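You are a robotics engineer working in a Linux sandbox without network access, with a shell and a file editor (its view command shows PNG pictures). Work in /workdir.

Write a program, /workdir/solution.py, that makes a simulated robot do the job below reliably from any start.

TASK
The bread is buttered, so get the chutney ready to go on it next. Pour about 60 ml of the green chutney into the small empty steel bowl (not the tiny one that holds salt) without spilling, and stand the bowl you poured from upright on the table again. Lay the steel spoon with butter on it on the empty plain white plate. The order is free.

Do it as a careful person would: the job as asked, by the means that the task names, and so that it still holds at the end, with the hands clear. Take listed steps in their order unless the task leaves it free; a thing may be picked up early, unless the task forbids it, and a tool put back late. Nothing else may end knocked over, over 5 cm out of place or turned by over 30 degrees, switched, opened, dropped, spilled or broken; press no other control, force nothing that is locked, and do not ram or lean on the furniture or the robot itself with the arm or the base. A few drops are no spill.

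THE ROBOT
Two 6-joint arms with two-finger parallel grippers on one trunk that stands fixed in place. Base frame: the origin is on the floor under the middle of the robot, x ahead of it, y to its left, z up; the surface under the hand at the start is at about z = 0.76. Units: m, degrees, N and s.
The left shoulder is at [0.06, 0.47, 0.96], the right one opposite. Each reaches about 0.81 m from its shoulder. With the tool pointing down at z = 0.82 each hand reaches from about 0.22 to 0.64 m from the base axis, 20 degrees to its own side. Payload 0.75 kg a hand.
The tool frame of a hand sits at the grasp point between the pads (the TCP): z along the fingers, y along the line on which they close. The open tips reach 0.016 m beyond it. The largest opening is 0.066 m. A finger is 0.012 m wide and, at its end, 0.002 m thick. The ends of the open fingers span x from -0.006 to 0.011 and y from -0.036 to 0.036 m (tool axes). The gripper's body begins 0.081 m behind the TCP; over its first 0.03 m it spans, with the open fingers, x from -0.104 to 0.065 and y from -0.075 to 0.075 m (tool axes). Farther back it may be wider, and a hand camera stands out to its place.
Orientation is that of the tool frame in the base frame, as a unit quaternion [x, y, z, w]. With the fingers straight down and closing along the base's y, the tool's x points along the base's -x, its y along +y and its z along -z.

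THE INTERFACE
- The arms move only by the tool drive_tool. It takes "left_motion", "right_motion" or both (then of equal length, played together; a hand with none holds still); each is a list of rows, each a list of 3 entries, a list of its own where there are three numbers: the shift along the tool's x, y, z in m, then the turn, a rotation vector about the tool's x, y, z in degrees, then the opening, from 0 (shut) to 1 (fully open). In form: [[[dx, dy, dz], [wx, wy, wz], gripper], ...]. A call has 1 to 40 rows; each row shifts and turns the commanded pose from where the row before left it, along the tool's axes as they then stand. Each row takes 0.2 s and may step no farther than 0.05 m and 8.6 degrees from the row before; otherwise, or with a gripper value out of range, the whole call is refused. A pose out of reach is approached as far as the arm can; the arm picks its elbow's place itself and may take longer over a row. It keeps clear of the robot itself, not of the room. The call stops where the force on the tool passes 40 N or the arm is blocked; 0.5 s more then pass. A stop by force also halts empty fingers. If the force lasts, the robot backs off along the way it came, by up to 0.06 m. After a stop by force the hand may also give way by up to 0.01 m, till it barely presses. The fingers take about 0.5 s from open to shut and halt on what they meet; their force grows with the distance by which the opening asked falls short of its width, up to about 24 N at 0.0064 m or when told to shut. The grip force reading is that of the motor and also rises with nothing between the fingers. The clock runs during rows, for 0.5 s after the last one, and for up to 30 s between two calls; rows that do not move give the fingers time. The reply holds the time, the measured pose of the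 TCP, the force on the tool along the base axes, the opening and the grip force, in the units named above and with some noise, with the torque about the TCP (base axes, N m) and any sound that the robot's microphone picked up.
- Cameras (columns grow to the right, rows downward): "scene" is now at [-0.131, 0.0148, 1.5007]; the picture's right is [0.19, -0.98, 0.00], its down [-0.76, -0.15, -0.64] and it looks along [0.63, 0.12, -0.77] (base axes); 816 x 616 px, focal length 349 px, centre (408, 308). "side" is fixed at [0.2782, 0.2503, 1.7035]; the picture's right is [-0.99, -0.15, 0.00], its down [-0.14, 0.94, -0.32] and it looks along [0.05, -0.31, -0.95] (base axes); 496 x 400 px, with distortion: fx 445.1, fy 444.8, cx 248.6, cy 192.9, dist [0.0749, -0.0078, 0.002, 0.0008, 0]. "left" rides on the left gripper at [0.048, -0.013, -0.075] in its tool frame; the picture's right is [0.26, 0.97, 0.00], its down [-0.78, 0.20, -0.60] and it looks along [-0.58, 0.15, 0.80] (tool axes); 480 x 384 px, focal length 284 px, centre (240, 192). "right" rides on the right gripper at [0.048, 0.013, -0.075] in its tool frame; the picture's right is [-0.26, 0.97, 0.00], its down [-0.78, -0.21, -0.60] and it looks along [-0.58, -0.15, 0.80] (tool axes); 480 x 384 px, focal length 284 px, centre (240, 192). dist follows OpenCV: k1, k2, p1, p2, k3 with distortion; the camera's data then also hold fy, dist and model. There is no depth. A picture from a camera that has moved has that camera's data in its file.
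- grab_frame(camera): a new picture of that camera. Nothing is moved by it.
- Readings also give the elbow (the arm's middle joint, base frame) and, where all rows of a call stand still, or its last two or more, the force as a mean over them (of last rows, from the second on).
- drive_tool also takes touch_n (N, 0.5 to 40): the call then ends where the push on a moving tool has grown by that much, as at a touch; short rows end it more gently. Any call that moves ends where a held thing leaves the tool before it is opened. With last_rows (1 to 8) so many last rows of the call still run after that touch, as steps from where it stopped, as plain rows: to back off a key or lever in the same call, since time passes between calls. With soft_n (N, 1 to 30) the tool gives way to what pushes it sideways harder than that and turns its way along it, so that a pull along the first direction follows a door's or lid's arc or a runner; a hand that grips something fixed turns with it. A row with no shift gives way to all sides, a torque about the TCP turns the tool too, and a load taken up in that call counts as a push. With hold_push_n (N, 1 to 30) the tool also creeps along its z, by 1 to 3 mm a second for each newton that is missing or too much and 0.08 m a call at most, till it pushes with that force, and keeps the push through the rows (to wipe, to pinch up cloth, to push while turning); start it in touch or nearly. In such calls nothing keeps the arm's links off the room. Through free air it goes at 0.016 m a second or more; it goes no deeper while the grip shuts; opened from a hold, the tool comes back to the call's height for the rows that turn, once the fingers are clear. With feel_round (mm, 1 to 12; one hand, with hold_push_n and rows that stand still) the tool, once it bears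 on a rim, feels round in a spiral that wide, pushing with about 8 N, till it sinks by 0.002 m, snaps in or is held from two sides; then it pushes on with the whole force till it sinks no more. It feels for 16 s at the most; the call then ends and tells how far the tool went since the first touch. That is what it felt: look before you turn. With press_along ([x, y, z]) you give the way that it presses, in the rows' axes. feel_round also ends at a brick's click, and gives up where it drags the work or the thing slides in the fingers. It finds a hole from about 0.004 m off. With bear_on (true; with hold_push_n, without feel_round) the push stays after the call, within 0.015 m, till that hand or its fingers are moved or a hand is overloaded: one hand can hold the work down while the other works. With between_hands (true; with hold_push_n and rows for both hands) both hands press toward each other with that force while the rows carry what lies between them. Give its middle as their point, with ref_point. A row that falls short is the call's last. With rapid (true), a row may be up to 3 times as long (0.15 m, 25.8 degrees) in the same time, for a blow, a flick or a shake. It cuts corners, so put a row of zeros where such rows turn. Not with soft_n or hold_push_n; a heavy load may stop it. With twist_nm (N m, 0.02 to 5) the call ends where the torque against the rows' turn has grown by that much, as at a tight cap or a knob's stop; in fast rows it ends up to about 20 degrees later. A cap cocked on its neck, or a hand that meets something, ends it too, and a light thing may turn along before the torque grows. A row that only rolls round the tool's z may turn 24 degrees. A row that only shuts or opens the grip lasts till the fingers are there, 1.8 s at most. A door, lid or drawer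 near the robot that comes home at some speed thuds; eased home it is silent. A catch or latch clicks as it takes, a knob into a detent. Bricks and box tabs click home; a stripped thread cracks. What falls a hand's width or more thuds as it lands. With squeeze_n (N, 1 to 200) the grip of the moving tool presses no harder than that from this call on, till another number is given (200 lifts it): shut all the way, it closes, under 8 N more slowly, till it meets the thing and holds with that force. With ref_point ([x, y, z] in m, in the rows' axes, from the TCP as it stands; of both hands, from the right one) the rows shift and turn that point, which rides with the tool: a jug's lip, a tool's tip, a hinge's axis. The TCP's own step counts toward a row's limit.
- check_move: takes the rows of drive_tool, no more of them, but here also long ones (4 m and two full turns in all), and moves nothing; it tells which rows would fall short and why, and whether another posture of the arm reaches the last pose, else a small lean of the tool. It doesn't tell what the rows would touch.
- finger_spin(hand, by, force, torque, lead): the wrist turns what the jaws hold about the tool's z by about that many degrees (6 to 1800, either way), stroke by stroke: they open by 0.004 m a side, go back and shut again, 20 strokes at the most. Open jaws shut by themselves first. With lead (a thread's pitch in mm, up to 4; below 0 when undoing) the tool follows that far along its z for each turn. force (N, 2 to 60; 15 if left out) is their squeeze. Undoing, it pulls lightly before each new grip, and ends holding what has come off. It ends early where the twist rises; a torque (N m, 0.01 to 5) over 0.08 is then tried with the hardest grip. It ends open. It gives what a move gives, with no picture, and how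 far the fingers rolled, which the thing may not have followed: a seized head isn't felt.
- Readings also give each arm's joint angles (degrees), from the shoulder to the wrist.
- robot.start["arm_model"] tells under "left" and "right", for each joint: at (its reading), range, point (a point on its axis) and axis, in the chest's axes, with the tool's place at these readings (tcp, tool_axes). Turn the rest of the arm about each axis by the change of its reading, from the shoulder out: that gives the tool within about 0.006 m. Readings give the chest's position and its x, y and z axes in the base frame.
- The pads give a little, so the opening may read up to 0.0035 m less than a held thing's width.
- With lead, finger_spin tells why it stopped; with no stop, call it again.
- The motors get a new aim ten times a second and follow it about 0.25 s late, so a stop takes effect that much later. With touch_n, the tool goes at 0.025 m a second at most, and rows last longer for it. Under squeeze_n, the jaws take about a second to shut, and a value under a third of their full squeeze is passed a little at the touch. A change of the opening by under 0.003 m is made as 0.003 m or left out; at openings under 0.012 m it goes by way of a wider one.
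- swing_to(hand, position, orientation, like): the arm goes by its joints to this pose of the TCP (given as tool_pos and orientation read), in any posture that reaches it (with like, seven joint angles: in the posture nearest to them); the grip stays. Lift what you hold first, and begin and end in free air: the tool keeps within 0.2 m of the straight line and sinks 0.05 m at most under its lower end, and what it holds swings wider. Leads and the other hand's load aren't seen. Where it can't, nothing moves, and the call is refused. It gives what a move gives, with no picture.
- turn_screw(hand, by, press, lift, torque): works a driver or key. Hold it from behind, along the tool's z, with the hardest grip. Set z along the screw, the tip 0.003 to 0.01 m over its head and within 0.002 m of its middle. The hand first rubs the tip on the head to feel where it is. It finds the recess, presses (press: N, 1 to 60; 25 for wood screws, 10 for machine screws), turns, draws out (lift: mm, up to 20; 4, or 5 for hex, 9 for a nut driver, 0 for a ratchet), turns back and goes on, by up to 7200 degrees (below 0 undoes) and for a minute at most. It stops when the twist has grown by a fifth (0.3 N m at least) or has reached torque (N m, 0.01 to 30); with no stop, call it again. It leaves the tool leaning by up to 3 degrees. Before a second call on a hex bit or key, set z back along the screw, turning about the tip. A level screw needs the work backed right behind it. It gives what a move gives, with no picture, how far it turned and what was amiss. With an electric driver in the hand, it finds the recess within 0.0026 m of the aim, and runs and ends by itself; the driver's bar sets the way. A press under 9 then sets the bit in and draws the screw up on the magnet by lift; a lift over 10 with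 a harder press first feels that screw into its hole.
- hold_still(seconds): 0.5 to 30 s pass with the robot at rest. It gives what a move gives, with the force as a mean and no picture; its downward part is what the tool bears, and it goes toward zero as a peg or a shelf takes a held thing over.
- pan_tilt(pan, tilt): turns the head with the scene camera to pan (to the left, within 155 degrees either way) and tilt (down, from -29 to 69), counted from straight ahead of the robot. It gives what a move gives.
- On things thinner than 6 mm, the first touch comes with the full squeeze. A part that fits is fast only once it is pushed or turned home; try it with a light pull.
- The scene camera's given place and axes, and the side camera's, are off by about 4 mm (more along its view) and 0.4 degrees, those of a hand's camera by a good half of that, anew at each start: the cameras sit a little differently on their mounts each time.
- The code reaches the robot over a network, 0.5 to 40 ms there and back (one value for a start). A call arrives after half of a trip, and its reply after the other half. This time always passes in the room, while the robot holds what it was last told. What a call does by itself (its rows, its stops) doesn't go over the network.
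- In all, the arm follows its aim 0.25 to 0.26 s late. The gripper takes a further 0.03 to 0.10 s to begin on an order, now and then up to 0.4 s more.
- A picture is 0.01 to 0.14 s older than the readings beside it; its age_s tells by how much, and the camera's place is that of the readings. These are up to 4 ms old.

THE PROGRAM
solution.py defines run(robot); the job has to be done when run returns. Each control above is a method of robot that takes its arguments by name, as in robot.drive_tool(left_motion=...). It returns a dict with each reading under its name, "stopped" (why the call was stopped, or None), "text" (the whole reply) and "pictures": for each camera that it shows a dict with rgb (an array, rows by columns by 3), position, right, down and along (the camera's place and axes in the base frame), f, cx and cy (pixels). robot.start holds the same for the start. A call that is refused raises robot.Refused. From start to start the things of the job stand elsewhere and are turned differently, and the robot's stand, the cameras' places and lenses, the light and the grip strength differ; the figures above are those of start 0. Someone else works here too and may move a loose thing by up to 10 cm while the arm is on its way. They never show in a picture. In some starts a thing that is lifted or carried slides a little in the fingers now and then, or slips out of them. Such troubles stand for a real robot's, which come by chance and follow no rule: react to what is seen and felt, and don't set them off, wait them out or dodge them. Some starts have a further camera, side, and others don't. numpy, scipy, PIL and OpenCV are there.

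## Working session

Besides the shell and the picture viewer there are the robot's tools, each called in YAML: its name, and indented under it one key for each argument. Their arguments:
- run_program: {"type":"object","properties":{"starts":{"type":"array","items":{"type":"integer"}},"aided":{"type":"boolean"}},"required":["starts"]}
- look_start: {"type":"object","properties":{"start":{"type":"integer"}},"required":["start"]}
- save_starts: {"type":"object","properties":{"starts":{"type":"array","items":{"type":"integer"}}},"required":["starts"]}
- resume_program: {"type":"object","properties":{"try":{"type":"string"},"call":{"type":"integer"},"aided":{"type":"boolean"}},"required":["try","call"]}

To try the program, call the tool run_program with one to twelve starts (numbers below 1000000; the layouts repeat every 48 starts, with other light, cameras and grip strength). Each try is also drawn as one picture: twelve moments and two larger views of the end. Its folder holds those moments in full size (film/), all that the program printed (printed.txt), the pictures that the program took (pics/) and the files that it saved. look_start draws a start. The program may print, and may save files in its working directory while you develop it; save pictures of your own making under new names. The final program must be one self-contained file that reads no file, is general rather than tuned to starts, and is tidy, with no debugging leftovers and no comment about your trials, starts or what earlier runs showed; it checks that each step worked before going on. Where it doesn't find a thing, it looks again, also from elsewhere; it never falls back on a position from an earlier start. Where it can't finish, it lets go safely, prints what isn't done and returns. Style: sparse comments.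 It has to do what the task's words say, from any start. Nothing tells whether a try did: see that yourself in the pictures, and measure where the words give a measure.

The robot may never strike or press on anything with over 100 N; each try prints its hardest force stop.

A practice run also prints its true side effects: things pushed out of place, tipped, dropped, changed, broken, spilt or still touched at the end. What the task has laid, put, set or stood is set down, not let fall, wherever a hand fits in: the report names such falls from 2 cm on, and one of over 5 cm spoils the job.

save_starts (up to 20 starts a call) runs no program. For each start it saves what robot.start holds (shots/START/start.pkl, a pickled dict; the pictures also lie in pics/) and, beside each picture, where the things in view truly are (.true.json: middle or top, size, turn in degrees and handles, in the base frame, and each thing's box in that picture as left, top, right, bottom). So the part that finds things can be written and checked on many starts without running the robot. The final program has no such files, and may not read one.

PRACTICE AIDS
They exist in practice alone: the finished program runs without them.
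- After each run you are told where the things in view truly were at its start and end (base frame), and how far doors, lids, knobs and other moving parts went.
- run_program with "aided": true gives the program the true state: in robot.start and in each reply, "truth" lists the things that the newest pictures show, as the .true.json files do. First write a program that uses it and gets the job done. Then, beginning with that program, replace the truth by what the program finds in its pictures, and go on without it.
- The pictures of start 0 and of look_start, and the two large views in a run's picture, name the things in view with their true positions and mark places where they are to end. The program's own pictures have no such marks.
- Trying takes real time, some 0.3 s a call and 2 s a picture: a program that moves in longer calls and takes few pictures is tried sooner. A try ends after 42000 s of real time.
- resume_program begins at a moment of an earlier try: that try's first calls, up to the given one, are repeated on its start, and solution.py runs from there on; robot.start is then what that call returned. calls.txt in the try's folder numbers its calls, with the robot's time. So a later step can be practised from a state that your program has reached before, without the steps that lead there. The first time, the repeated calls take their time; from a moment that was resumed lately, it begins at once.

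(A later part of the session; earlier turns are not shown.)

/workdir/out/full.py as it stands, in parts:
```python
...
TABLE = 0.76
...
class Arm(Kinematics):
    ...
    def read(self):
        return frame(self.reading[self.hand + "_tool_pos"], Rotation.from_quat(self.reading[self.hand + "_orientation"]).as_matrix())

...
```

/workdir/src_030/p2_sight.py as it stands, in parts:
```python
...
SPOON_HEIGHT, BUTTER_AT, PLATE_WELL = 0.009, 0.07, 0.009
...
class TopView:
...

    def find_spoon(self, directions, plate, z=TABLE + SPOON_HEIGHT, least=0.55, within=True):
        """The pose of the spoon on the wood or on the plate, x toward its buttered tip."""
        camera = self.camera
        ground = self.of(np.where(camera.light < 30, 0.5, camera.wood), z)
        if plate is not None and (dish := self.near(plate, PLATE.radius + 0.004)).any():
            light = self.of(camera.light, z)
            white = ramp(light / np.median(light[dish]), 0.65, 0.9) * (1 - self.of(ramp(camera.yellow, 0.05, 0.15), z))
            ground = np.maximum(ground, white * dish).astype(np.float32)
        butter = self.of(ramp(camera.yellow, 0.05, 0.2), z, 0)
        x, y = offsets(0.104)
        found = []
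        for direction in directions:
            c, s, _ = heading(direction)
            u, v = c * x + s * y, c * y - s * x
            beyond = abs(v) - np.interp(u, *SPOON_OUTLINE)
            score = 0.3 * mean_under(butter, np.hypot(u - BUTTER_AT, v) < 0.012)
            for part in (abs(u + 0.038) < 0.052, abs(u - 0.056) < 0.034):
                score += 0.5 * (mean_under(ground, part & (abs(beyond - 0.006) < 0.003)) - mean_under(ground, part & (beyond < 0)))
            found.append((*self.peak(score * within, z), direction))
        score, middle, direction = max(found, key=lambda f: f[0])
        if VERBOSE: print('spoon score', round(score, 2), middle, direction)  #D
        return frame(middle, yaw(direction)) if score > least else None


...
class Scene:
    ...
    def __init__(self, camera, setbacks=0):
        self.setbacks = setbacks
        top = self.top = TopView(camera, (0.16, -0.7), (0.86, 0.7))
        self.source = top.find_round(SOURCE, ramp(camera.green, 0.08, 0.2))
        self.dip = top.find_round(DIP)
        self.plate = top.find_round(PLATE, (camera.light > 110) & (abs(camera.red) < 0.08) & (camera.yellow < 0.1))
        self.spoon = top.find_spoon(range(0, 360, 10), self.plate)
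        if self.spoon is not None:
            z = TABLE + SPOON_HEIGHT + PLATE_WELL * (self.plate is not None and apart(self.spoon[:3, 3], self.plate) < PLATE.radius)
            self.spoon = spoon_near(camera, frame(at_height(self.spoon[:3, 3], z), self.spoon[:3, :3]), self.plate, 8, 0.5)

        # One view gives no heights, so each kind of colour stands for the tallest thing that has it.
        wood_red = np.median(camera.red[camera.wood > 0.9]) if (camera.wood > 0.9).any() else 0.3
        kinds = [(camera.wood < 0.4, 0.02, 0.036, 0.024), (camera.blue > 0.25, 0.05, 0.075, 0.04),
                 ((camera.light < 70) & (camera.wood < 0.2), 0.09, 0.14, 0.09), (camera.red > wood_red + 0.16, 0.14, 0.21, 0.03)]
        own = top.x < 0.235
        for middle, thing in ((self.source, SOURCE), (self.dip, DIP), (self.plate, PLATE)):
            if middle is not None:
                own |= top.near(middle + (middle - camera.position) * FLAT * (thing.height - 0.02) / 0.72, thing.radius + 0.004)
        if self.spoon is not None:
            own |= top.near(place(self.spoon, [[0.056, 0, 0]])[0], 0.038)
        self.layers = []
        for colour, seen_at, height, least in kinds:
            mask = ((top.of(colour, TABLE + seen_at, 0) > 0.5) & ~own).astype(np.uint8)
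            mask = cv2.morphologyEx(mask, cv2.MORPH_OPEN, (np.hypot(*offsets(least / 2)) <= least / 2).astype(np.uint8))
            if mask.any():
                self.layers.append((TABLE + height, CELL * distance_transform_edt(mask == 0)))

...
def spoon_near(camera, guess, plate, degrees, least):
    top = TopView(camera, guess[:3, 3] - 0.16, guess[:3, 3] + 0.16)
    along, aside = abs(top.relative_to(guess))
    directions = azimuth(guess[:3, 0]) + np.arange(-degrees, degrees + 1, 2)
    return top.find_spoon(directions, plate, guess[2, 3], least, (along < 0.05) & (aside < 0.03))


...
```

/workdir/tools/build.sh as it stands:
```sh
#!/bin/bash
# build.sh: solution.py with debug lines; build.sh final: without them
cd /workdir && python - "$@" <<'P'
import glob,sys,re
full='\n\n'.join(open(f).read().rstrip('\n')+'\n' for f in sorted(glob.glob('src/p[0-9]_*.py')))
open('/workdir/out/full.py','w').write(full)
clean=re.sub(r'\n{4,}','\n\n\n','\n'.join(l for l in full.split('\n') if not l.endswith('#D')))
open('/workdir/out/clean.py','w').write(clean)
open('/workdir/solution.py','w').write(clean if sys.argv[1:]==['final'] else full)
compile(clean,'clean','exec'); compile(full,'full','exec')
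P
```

```bash
cd /workdir && cat src/p3_arm.py src/p4_plan.py
```

```text
# ---------------------------------------------------------------- driving

PARKED = np.array([0.0, -25, 112, 0, 90, 0])
JOINT_LIMITS = np.array([[-150, -90, 20, -175, 1, -175], [150, 70, 175, 175, 125, 175]])
# The joints stick: by so many degrees the aim has to run ahead of each, turning back and turning forth.
LEADS = np.array([[-0.15, -1.2, -0.4, -0.3, -0.5, -0.2], [0.15, 0.6, 0.3, 0.3, 0.2, 0.2]])
LEAD_SPREAD = np.array([0.4, 0.6, 1.0, 1.0, 0.8, 1.0])


def spacing(balls, others):
    """The least gap between each of some sets of balls and all of the others."""
    (a, ra), (b, rb) = balls, others
    b, rb = b.reshape(-1, 3), np.broadcast_to(rb, b.shape[:-1]).ravel()
    squares = (a ** 2).sum(-1)[..., None] + (b ** 2).sum(-1) - 2 * a @ b.T
    return (np.sqrt(np.maximum(squares, 0)) - ra[:, None] - rb).min((-2, -1))


def snapshot(robot, name):
    reply = robot.grab_frame(camera=name)  #D
    if 'truth' in reply: TRUTH.update({t['name']: t for t in reply['truth']})  #D
    if reply: return Camera(reply["pictures"][name])  #D
    return Camera(robot.grab_frame(camera=name)["pictures"][name])


def burden(q):
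    """The shoulder lags more when it lifts an arm that is stretched out."""
    factors = np.ones((2, 6))
    factors[0, 1] += max(q[1], 0) / 55
    return factors


class Arm(Kinematics):
    """Poses are true ones: skew is the turn from the tool as it is read to the tool as its camera shows it to be."""

    def __init__(self, robot, hand):
        super().__init__(hand, robot.start)
        self.robot, self.hand, self.reading = robot, hand, robot.start
        self.skew, self.opening, self.leads = np.eye(3), 1.0, LEADS.copy()
        self.aim = self.read()

    def read(self):
        return frame(self.reading[self.hand + "_tool_pos"], Rotation.from_quat(self.reading[self.hand + "_orientation"]).as_matrix())

    def pose(self):
        T = self.read()
        return frame(T[:3, 3], self.skew @ T[:3, :3])

    def joints(self, T):
        return self.inverse(frame(T[..., :3, 3], self.skew.T @ T[..., :3, :3]))

    def width(self):
        return self.reading[self.hand + "_grip_width"]

    def look(self):
        camera, tip = snapshot(self.robot, self.hand), self.pose()[:3, 3]
        camera.position, camera.axes = tip + self.skew @ (camera.position - tip), self.skew @ camera.axes
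        return camera

    def level_by(self, centre, normal):
        """Takes the skew from the axis of a standing bowl; gives the bowl's corrected place."""
        R, tip = between(normal, UP), self.pose()[:3, 3]
        self.skew = R @ self.skew
        return tip + R @ (centre - tip)

    def drive(self, aims, **options):
        for first in range(0, len(aims), 40):
            rows = []
            for T in aims[first:first + 40]:
                step, self.aim = np.linalg.inv(self.aim) @ T, T
                rows.append([step[:3, 3].tolist(), np.degrees(rotvec(step[:3, :3])).tolist(), self.opening])
            try:
                self.reading = self.robot.drive_tool(**{self.hand + "_motion": rows}, **options)
            except self.robot.Refused as refusal:
                self.aim = self.read()
                raise Setback(f"a move of the {self.hand} arm was refused: {refusal}")
            self.check_arrival()

    def check_arrival(self):
        far, angle = gap(self.aim, self.read())
        if self.reading["stopped"] or far > 0.08 or angle > 15:
            self.aim = self.read()
            raise Setback(f"the {self.hand} arm was stopped: {self.reading['stopped'] or 'it fell short'}")

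    def follow(self, path):
        """Goes through these joint angles, leading each joint by what it lagged when it last turned that way."""
        before = self.inverse(self.read())
        lead, ways, aims = self.inverse(self.aim) - before, np.full(6, -1), []
        for q in path:
            turning = abs(q - before) > 0.08
            ways = np.where(turning, q > before, ways)
            lead = np.where(turning, (self.leads * burden(q))[ways, range(6)], lead)
            before = np.where(turning, q, before)
            aims.append(self.forward(np.clip(q + lead, *JOINT_LIMITS)))
        try:
            self.drive(polyline([self.aim, *aims], 0.048, 8.4))
        except Setback:
            if not self.strained():
                raise
            ahead = min(abs(path - self.inverse(self.read())).max(1).argmin() + 2, len(path) - 1)
            self.swing(aims[ahead])
            if ahead + 1 < len(path):
                self.follow(path[ahead + 1:])
            return
        q = self.inverse(self.read())
        lag = np.clip(self.inverse(self.aim) - q, LEADS[0] * burden(q)[0] - LEAD_SPREAD, LEADS[1] + LEAD_SPREAD)
        if VERBOSE and abs(self.inverse(self.aim) - q - lag).max() > 0.3: print('   resync', np.round(self.inverse(self.aim) - q - lag, 1))  #D
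        self.aim = self.forward(q + lag)
        self.leads = np.where(ways == [[0], [1]], np.clip(lag / burden(q), LEADS - LEAD_SPREAD, LEADS + LEAD_SPREAD), self.leads)
        if VERBOSE: print('   t', self.reading['time_s'], self.hand, len(path), 'miss', np.round((self.read() - self.forward(path[-1]))[:3, 3] * 1e3, 1), 'q', np.round(q), 'lead', np.round(self.inverse(self.aim) - q, 1), 'F', round(np.linalg.norm(self.reading[self.hand + '_wrist_force'])), 'w', self.width())  #D

    def strained(self):
        """Whether a stop came from the joints' friction, which a nearly straight arm reads as a large level force."""
        return ("force" in (self.reading["stopped"] or "") and self.inverse(self.read())[2] < 62
                and abs(self.reading[self.hand + "_wrist_force"][2]) < 12)

    def swing(self, T):
        print('   SWING', np.round(self.inverse(self.read())), np.round(self.inverse(T)))  #D
        try:
            self.reading = self.robot.swing_to(hand=self.hand, position=T[:3, 3].tolist(), like=self.reading[self.hand + "_joint angles"],
                                               orientation=Rotation.from_matrix(T[:3, :3]).as_quat().tolist())
        except self.robot.Refused as refusal:
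            raise Setback(f"a swing of the {self.hand} arm was refused: {refusal}")
        self.aim = T
        self.check_arrival()

    def trace(self, poses, step=0.012, degrees=3.0):
        self.follow(self.joints(polyline([self.pose(), *poses], step, degrees)))

    def settle(self, T, tolerance=0.003, step=0.012):
        for _ in range(3):
            self.trace([T], step)
            if gap(self.pose(), T)[0] < tolerance:
                break

    def rise(self, height):
        self.trace([shifted(self.pose(), height * UP)], 0.008)

    def touch_down(self):
        self.drive([self.aim] * 14, hold_push_n=2, press_along=(self.read()[:3, :3].T @ -UP).tolist())
        self.aim = frame(at_height(self.aim[:3, 3], self.read()[2, 3] - 0.007), self.aim[:3, :3])

    def grip(self, opening):
        self.opening = opening
        self.drive([self.aim])

    def wait(self, seconds):
        self.reading = self.robot.hold_still(seconds=seconds)

    def travel(self, T, scene, other):
        """Goes through free air, arching as high as the things on the table and the other arm ask."""
        start, end = self.inverse(self.read()), self.joints(T)

        def sweep(raised, n):
            s = np.linspace(0, 1, n + 1)[1:, None]
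            return start + s * (end - start) + raised * np.sin(np.pi * s).clip(0) ** 0.6 * [0, -1, 0, 0, 0.5, 0]

        def room(raised):
            balls = self.balls(self.forward(sweep(raised, 24)[1:-2]), fingers=True)
            free = spacing(balls, other.balls(other.pose(), fingers=True))
            return min(free.min(), scene.room(*balls, scene.rounds()).min() if scene else 1, 0.05)

        raised = max((0, 8, 16, 24, 32), key=room)
        if room(raised) < 0.03: print('travel', self.hand, np.round([room(r) for r in (0, 8, 16, 24, 32)], 3))  #D
        self.follow(sweep(raised, int(2 + (abs(end - start) * [1.5, 1.5, 1, 1, 1, 0.7]).max() / 4 + raised / 2)))

    def park(self, scene, other, waist=0):
        self.skew, self.opening = np.eye(3), 1.0
        T = self.forward(PARKED + [waist * self.side, 0, 0, 0, 0, 0])
        if gap(self.pose(), T)[0] > 0.03:
            self.travel(T, scene, other)
# ---------------------------------------------------------------- planning

SPOON_LIFT = 0.055
SPOON_POINTS = [[-0.085, 0, 0], [-0.05, 0, 0], [-0.02, -0.018, 0], [-0.02, 0.018, 0], [0.02, 0, 0], [0.055, 0, 0], [0.08, 0, 0]]
GRIP_DEPTH, BOWL_HOVER = 0.016, 0.07
CARRY_LOW, CARRY_HIGH = 0.022, 0.064
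# Against the tilt: the lip's height over the other bowl's rim, and how far it is held toward the shoulder.
LIP_HEIGHT = ([0, 24, 36, 48, 60, 72], [0.075, 0.064, 0.047, 0.035, 0.029, 0.027])
FIRST_LOOK, AIMED, LAST_LOOK = 25, 33, 45
LIP_SHORT = ([0, FIRST_LOOK, AIMED], [0.07, 0.012, 0])
# The chutney clings and falls behind the lip. How steep it has to be poured depends on how thick it is.
LIP_AHEAD, STEEP = 0.003, np.array([88, 96, 104, 112])
BOWL_BALLS = (np.vstack([0.028 * heading(np.arange(8) * 45) - 0.022 * UP, 0.042 * heading(np.arange(14) * 360 / 14) - 0.008 * UP]),
              np.r_[np.full(8, 0.022), np.full(14, 0.009)])
SPOTS = np.array([[x, y, TABLE] for x in np.arange(0.3, 0.57, 0.02) for y in np.arange(-0.16, 0.17, 0.02)])


def merit(arm, scene, poses, rounds):
    """Zero where a pose leaves plenty of joint range and room, minus infinity where it leaves too little."""
    ease = arm.ease(poses)
    room = scene.room(*arm.balls(poses), rounds)
    score = -3 * (1 - ramp(ease, 0, 14)) ** 2 - 3 * (1 - ramp(room, 0.005, 0.035)) ** 2
    return np.where((ease > 0) & (room > 0.005), score, -np.inf)


def merit_from_above(arm, scene, poses, rounds, height):
    return np.minimum(merit(arm, scene, poses, rounds), merit(arm, scene, shifted(poses, height * UP), rounds))


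def ranked(scores, n):
    """The indices of the n best finite scores."""
    order = np.argsort(-scores, axis=None)[:n]
    return [np.unravel_index(i, scores.shape) for i in order if np.isfinite(scores.flat[i])]


def best_of(plans):
    return max((plan for plan in plans if plan), key=lambda plan: plan.score, default=None)


def spoon_grasps():
    """Tool poses in the spoon's frame with the fingertips just clear of the table, and what speaks against each."""
    grasps, costs = [], []
    places = ((-0.005, 0.15), (-0.022, 0.2), (-0.038, 0.5), (-0.064, 4))
    for (along, cost), facing, pitch in itertools.product(places, (0, 180), range(-40, 41, 10)):
        reach = 0.016 * np.cos(np.radians(pitch)) + 0.006 * abs(np.sin(np.radians(pitch)))
        grasps.append(frame([along, 0, reach + 0.001 - SPOON_HEIGHT], fingers_down(facing, pitch)))
        costs.append(cost + (pitch / 50) ** 2)
    return np.array(grasps), np.array(costs)


def rests_on_plate(arm, plate):
    """Poses of the spoon with its bowl in the well of the plate and its handle on the rim, and what speaks against each."""
    rests, costs = [], []
    for direction, nearer in itertools.product(range(0, 360, 10), (0, 0.012, 0.024)):
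        middle = plate - 0.012 * heading(direction) + nearer * unit((arm.shoulder - plate) * FLAT)
        rests.append(frame(at_height(middle, TABLE + PLATE_WELL + SPOON_HEIGHT + 0.004), yaw(direction) @ nod(4)))
        costs.append(nearer * 50)
    return np.array(rests), np.array(costs)


def spoon_handling(arm, scene, rests):
    """A score for each rest of the spoon and each grasp."""
    return merit_from_above(arm, scene, rests[..., None, :, :] @ spoon_grasps()[0], scene.rounds(), SPOON_LIFT)


def spoon_carry(arm, scene, grasp, rest):
    """Poses of the lifted spoon on a way that is bent to lead over bare table, with a score."""
    straight = shifted(line(scene.spoon, rest, 0.016, 5), SPOON_LIFT * UP)
    bulge, skew = np.reshape(np.meshgrid(np.arange(-0.12, 0.13, 0.02), (0.6, 1, 1.6)), (2, -1, 1))
    bends = bulge * np.sin(np.pi * np.linspace(0, 1, len(straight) + 1)[1:] ** skew).clip(0) ** 0.7
    paths = shifted(straight, bends[..., None] * heading(azimuth((rest - scene.spoon)[:3, 3]) + 90))
    bare = scene.bare(place(paths, SPOON_POINTS), scene.rounds("spoon", "plate"))
    scores = merit(arm, scene, paths @ grasp, scene.rounds()).min(1) / 2 - 16 * (1 - ramp(bare, -0.02, 0.025)).mean((1, 2)) - 4 * abs(bulge[:, 0])
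    return paths[scores.argmax()], scores.max()


def plan_spoon_move(arm, scene, rests, costs):
    grasps, grasp_costs = spoon_grasps()
    fingers = scene.bare(place(scene.spoon @ grasps, [[0, -0.024, 0], [0, 0.024, 0]]), scene.rounds("spoon", "plate")).min(-1)
    scores = (spoon_handling(arm, scene, scene.spoon) + spoon_handling(arm, scene, rests)
              - grasp_costs - costs[:, None] - 8 * (1 - ramp(fingers, 0, 0.012)) + scene.whim(len(grasps)))
    plans = []
    for r, g in ranked(scores, 400):
        if len(plans) < 25 and not any(plan.number == r for plan in plans):
            path, carrying = spoon_carry(arm, scene, grasps[g], rests[r])
            if np.isfinite(carrying):
                plans.append(SimpleNamespace(score=scores[r, g] + carrying, arm=arm, grasp=grasps[g], number=r, path=path))
    return best_of(plans)


def plan_spoon_relay(giver, taker, scene):
    """One hand lays the spoon on a bare spot from where the other one gets it to the plate."""
    rests = frame(SPOTS[:, None] + SPOON_HEIGHT * UP, yaw(np.arange(0, 360, 20))).reshape(-1, 4, 4)
    bare = scene.bare(place(rests, SPOON_POINTS), scene.rounds("spoon")).min(-1)
    rests, bare = rests[bare > 0.028], bare[bare > 0.028]
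    if not len(rests):
        return None
    on_plate, costs = rests_on_plate(taker, scene.plate)
    onward = (spoon_handling(taker, scene, on_plate) - costs[:, None]).max(0) - spoon_grasps()[1]
    onward = (spoon_handling(taker, scene, rests) + onward).max(1)
    return plan_spoon_move(giver, scene, rests, 2 * (1 - ramp(bare, 0.028, 0.05)) - onward)


def plan_spoon(arms, scene):
    return (best_of(plan_spoon_move(arm, scene, *rests_on_plate(arm, scene.plate)) for arm in arms)
            or best_of(plan_spoon_relay(giver, taker, scene) for giver, taker in (arms, arms[::-1])))


def rim_grasps():
    """Pinches of the rim in the bowl's frame, which has x toward the lip. They lean so that the bowl hangs level."""
    grasps, costs = [], []
    for (pitch, lean, cost), side in itertools.product(((15, 10, 0), (30, 10, 0.5), (42, 10, 1.5), (52, 10, 3)), (-1, 1)):
        R = turn([1, 0, 0], -side * lean) @ fingers_down(0, pitch)
        tip, inside = R @ [0.006, 0, 0.016], R[:, 2] * GRIP_DEPTH / -R[2, 2]
        pinch = frame([0.6 * inside[0] - tip[0] - 0.0015, side * 0.047 + inside[1] - tip[1], -GRIP_DEPTH - tip[2]], R)
        for lip in range(0, 181, 15):
            grasps.append(frame(np.zeros(3), yaw(side * lip)) @ pinch)
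            costs.append(cost + (90 - abs(lip - 90)) / 45)
    return np.array(grasps), np.array(costs)


def bowl_balls(poses):
    return place(poses, BOWL_BALLS[0]), BOWL_BALLS[1]


def joined(*sets):
    return np.concatenate([centres for centres, _ in sets], -2), np.concatenate([radii for _, radii in sets])


def pouring(arm, dip, direction, tilt):
    """The pose of the chutney bowl with its lip over the other bowl. Until it can flow it stays nearer to the arm."""
    R = yaw(direction) @ nod(tilt)
    lip = (dip + LIP_AHEAD * heading(direction) + np.multiply.outer(np.interp(tilt, *LIP_HEIGHT), UP)
           + np.multiply.outer(np.interp(tilt, *LIP_SHORT), unit((arm.shoulder - dip) * FLAT)))
    return frame(lip - SOURCE.radius * R[..., 0], R)


def carry_path(arm, scene, grasp, start, end):
    """Poses of the upright bowl, just over the table where that is bare, with a score."""
    path = np.concatenate([start[None], line(start, end, 0.01, 4)])
    crowded = scene.bare(path[:, :3, 3], scene.rounds("source")) < SOURCE.radius + 0.03
    way = np.linalg.norm((path[:, None, :3, 3] - path[crowded, :3, 3]) * FLAT, axis=-1).min(1, initial=1)
    path[:, 2, 3] = TABLE + SOURCE.height + np.clip(CARRY_HIGH - 2 * way, CARRY_LOW, None)
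    score = merit(arm, scene, path @ grasp, scene.rounds("source")).min()
    if not np.isfinite(score) or scene.room(*bowl_balls(path), scene.rounds("source")).min() < 0.008:
        return None, -np.inf
    return path, score / 2 - (3 + 5 * crowded.mean()) * apart(start[:3, 3], end[:3, 3])


def picking(arm, scene, source, directions):
    """A score for each rim grasp and each direction of the lip."""
    poses = frame(source[..., None, None, :], yaw(directions)) @ rim_grasps()[0][:, None]
    fingers = scene.room(place(poses, [[0, -0.024, -0.01], [0, 0.024, -0.01]]), 0.012, scene.rounds("source"))
    approach = np.minimum(merit(arm, scene, poses, scene.rounds("source")), merit(arm, scene, withdrawn(poses, BOWL_HOVER), scene.rounds("source")))
    return approach - 5 * (1 - ramp(fingers, 0, 0.015))


def lookouts(arm, scene):
    """Poses from which this hand's camera sees the empty bowl and the air over it, with a score for each."""
    aims = np.array([between(unit(z * UP - arm.lens), UP) for z in (-0.01, 0.012, 0.04)])
    direction, slope, distance, roll, aim = np.reshape(np.meshgrid(
        np.arange(0, 360, 15), (25, 32, 39, 47), (0.23, 0.28, 0.33), np.arange(-180, 180, 30), range(len(aims))), (5, -1))
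    view = yaw(direction) @ nod(90 + slope)
    R = view @ yaw(roll) @ aims[aim.astype(int)]
    poses = frame(scene.dip + 0.045 * UP - distance[:, None] * view[..., 2] - R @ arm.lens, R)
    score = merit(arm, scene, poses, scene.rounds()) - 6 * (distance - 0.23) - ((slope - 31) / 14) ** 2 + scene.whim(len(poses))
    score -= 4 * (1 - arm.sees(poses, circle(scene.dip + 0.075 * UP, UP, 0.085, 16)).mean(1))
    usable = (scene.room(*arm.balls(poses, fingers=True), scene.rounds()) > 0.03) & arm.sees(poses, circle(scene.dip, UP, DIP.radius + 0.008, 12)).all(1)
    groups = [np.where(usable & (direction == d), score, -np.inf) for d in np.unique(direction)]
    best = sorted((i for group in groups for i, in ranked(group, 40)), key=lambda i: -score[i])
    return poses[best], score[best]


def pouring_balls(arm, grasp, bowl):
    """What hangs over the other bowl: the hand, the tilted bowl and the tongue of chutney at its lip."""
    tongue = place(bowl, [[SOURCE.radius, y, 0] for y in (-0.012, 0, 0.012)]) - 0.004 * UP
    return joined(arm.balls(bowl @ grasp), bowl_balls(bowl), (tongue, np.full(3, 0.008)))


def watching(eye, poses, arm, grasp, dip, direction, carried):
    """How well the pour is seen from each lookout of the other hand, which has to keep out of its way."""
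    bowls = pouring(arm, dip, direction, np.array([FIRST_LOOK, AIMED, 50, 72, *STEEP[::3]]))
    lenses = place(poses, [eye.lens])[:, 0]
    passed = np.concatenate([carried, bowls])
    free = spacing(eye.balls(poses, fingers=True), joined(arm.balls(passed @ grasp), bowl_balls(passed)))
    wall = dip - 0.011 * UP + 0.035 * heading(azimuth(dip - lenses)[:, None] + np.linspace(-55, 55, 9))
    level = 1 - np.mean([hidden(lenses, wall, pouring_balls(arm, grasp, shifted(bowls[3], -drop * UP))) for drop in (0.003, 0.01)], (0, 2))
    rim = []
    for bowl in bowls[:3]:
        points, margin = (circle(bowl[:3, 3], bowl[:3, 2], SOURCE.radius + extra, 16) for extra in (0, 0.016))
        toward = lenses - bowl[:3, 3]
        facing = toward @ bowl[:3, 2] / np.linalg.norm(toward, axis=1)
        rim.append(ramp(facing, 0.1, 0.45) * (eye.sees(poses, margin) & ~hidden(lenses, points, arm.balls(bowl @ grasp))).mean(1))
    rim = np.min(rim, 0)
    score = -5 * (1 - level) - 7 * (1 - rim) - 2 * (1 - ramp(free, 0.03, 0.06))
    return np.where((free > 0.03) & (level > 0.55) & (rim > 0.5), score, -np.inf)


def pour_scores(arm, scene, directions):
    """A score and the steepest tilt for each rim grasp and each direction of pouring."""
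    grasps, costs = rim_grasps()
    bowls = pouring(arm, scene.dip, directions[:, None], np.array([0, 15, AIMED, 50, 70, *STEEP]))
    poses = bowls @ grasps[:, None, None]
    scores = merit(arm, scene, poses, scene.rounds("source")) - 8 * (1 - ramp(arm.inverse(poses)[..., 2], 42, 68)) ** 2
    scores = np.where(scene.room(*bowl_balls(bowls), scene.rounds("source", "dip")) > 0.015, scores, -np.inf)
    steeper = np.cumprod(np.isfinite(scores[..., 1 - len(STEEP):]), -1).sum(-1)
    return scores[..., :1 - len(STEEP)].min(-1) - costs[:, None] - np.array([5, 2, 0.5, 0])[steeper], STEEP[steeper]


def plan_pour(arm, eye, scene, source):
    directions = np.arange(0, 360, 15)
    picks = picking(arm, scene, source, directions)[:, None] - abs(wrap(directions - directions[:, None])) / 90
    scores, steepest = pour_scores(arm, scene, directions)
    scores = scores + picks.max(-1) + scene.whim(len(scores))[:, None]
    poses, views = lookouts(eye, scene)
    plans = []
    for g, d in ranked(scores, 40 if len(poses) else 0):
        if plans and best_of(plans).score > scores[g, d] + views[0] - 1:
            break
        grasp, start = rim_grasps()[0][g], frame(source, yaw(directions[picks[g, d].argmax()]))
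        path, carrying = carry_path(arm, scene, grasp, start, pouring(arm, scene.dip, directions[d], 0))
        if path is None:
            continue
        sight = views + watching(eye, poses, arm, grasp, scene.dip, directions[d], path[::4])
        if np.isfinite(sight.max()):
            plans.append(SimpleNamespace(score=scores[g, d] + carrying + sight.max(), arm=arm, grasp=grasp, start=start, path=path,
                                         direction=directions[d], steepest=steepest[g, d], eye=eye, lookout=poses[sight.argmax()]))
            plans[-1].parts = np.round([scores[g, d], carrying, views[sight.argmax()], sight.max() - views[sight.argmax()], g, steepest[g, d]], 1)  #D
    return best_of(plans)


def plan_bowl_relay(giver, taker, scene):
    """One hand stands the chutney bowl on a bare spot from where the other one can pour it."""
    directions = np.arange(0, 360, 15)
    spots = SPOTS + SOURCE.height * UP
    spots = spots[scene.bare(spots, scene.rounds("source")) > SOURCE.radius + 0.025]
    spots = spots[np.linalg.norm(spots - scene.source, axis=1) > 0.03]
    if not len(spots) or not np.isfinite(pour_scores(taker, scene, directions)[0].max()):
        return None
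    grasps, costs = rim_grasps()
    plain = costs == 0
    give, take = (picking(arm, scene, spots, directions)[:, plain] for arm in (giver, taker))
    picks = picking(giver, scene, scene.source, directions)[plain, None] - abs(wrap(directions - directions[:, None])) / 90
    scores = give + picks.max(-1) + take.max((1, 2), keepdims=True)
    scores -= 2 * (1 - ramp(scene.bare(spots, scene.rounds("source")) - SOURCE.radius, 0.025, 0.05))[:, None, None]
    tried = set()
    for s, g, d in ranked(scores, 400):
        start, end = frame(scene.source, yaw(directions[picks[g, d].argmax()])), frame(spots[s], yaw(directions[d]))
        path, _ = carry_path(giver, scene, grasps[plain][g], start, end)
        if path is None or s in tried or len(tried) > 5:
            continue
        tried.add(s)
        onward = plan_pour(taker, giver, scene, spots[s])
        if onward:
            return SimpleNamespace(score=scores[s, g, d] + onward.score - 2, arm=giver, grasp=grasps[plain][g], start=start, path=path, eye=None)
    return None


def plan_chutney(arms, scene):
    pairs = (arms, arms[::-1])
    direct = best_of(plan_pour(arm, eye, scene, scene.source) for arm, eye in pairs)
    if direct and direct.score > -8.5:
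        return direct
    return best_of([direct] + [plan_bowl_relay(giver, taker, scene) for giver, taker in pairs])
```

```bash
cd /workdir && python - <<'P'
s=open('src/p2_sight.py').read()
s=s.replace("self.spoon = top.find_spoon(range(0, 360, 10), self.plate)\n","self.spoon = top.find_spoon(range(0, 360, 10), self.plate, least=np.interp(setbacks, (1, 3), (0.55, 0.49)))\n")
s=s.replace("def find_spoon(self, directions, plate, z=TABLE + SPOON_HEIGHT, least=0.55, within=True):","def find_spoon(self, directions, plate, least, z=TABLE + SPOON_HEIGHT, within=True):")
s=s.replace("return top.find_spoon(directions, plate, guess[2, 3], least, (along < 0.05) & (aside < 0.03))","return top.find_spoon(directions, plate, least, guess[2, 3], (along < 0.05) & (aside < 0.03))")
open('src/p2_sight.py','w').write(s)
P
grep -n "find_spoon" -r src/p*.py tools/*.py; bash tools/build.sh && cat tools/brief.py
```

```text
src/p2_sight.py:94:    def find_spoon(self, directions, plate, least, z=TABLE + SPOON_HEIGHT, within=True):
src/p2_sight.py:185:        self.spoon = top.find_spoon(range(0, 360, 10), self.plate, least=np.interp(setbacks, (1, 3), (0.55, 0.49)))
src/p2_sight.py:251:    return top.find_spoon(directions, plate, least, guess[2, 3], (along < 0.05) & (aside < 0.03))
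import sys,re
for run in sys.argv[1:]:
    print('=====',run)
    out=[]; seq=None
    for l in open(f'/workdir/runs/{run}/log.txt'):
        l=l.rstrip()
        if re.match(r'\s+t \d|round |spoon score|   resync|aside|   true |level strength|bowl (left|right)|   vacated \w+ [01]\.',l): continue
        l=re.sub(r'\s+',' ',l).replace('[ ','[').replace('.]',']').replace('. ',' ')
        l=re.sub(r'dip (0\.[5-9]\d*|1\.0) \[[^\]]*\] ','',l)
        if l.startswith('HOLD') and out and out[-1].startswith('HOLD'): w=l.split(); out[-1]+=f' | {w[2]} {w[4]} t{w[-1]}'
        elif l.startswith((' ML',' held',' touch_down')) and out: out[-1]+=l
        else: out.append(l)
    res=[]; last=None
    for o in out:
        m=re.match(r'LOOK (\d+) tilt ([\d.]+) (dip \S+ \[[^\]]*\] )?(true tilt \d+ lip (\[[^\]]*\]) )?w ([\d.]+) model.* ML (\S+)',o)
        if not m:
            res.append(re.sub(r' model \[[^\]]*\]','',o)[:170]); last=None; continue
        i,t,dip,_,lip,w,ml=m.groups()
        if last is None: res.append('  pour:'); lastlip=None; lw=None
        s=f' {float(t):.0f}:{ml if ml=="None" else round(float(ml))}'
        if ml=='0.0' and last=='0.0': s=''
        if lip:
            v=[float(x) for x in lip[1:-1].split()]
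            if lastlip is None or max(abs(a-b) for a,b in zip(v[:2],lastlip[:2]))>4 or v[2]<17 : s+=f'#{i}'+lip.replace(' ',','); lastlip=v
        if lw is None or abs(float(w)-lw)>.00032: s+=f'w{w}'; lw=float(w)
        if dip: s+='('+dip+')'
        res[-1]+=s; last=ml
    print('\n'.join(res[:60]))
```

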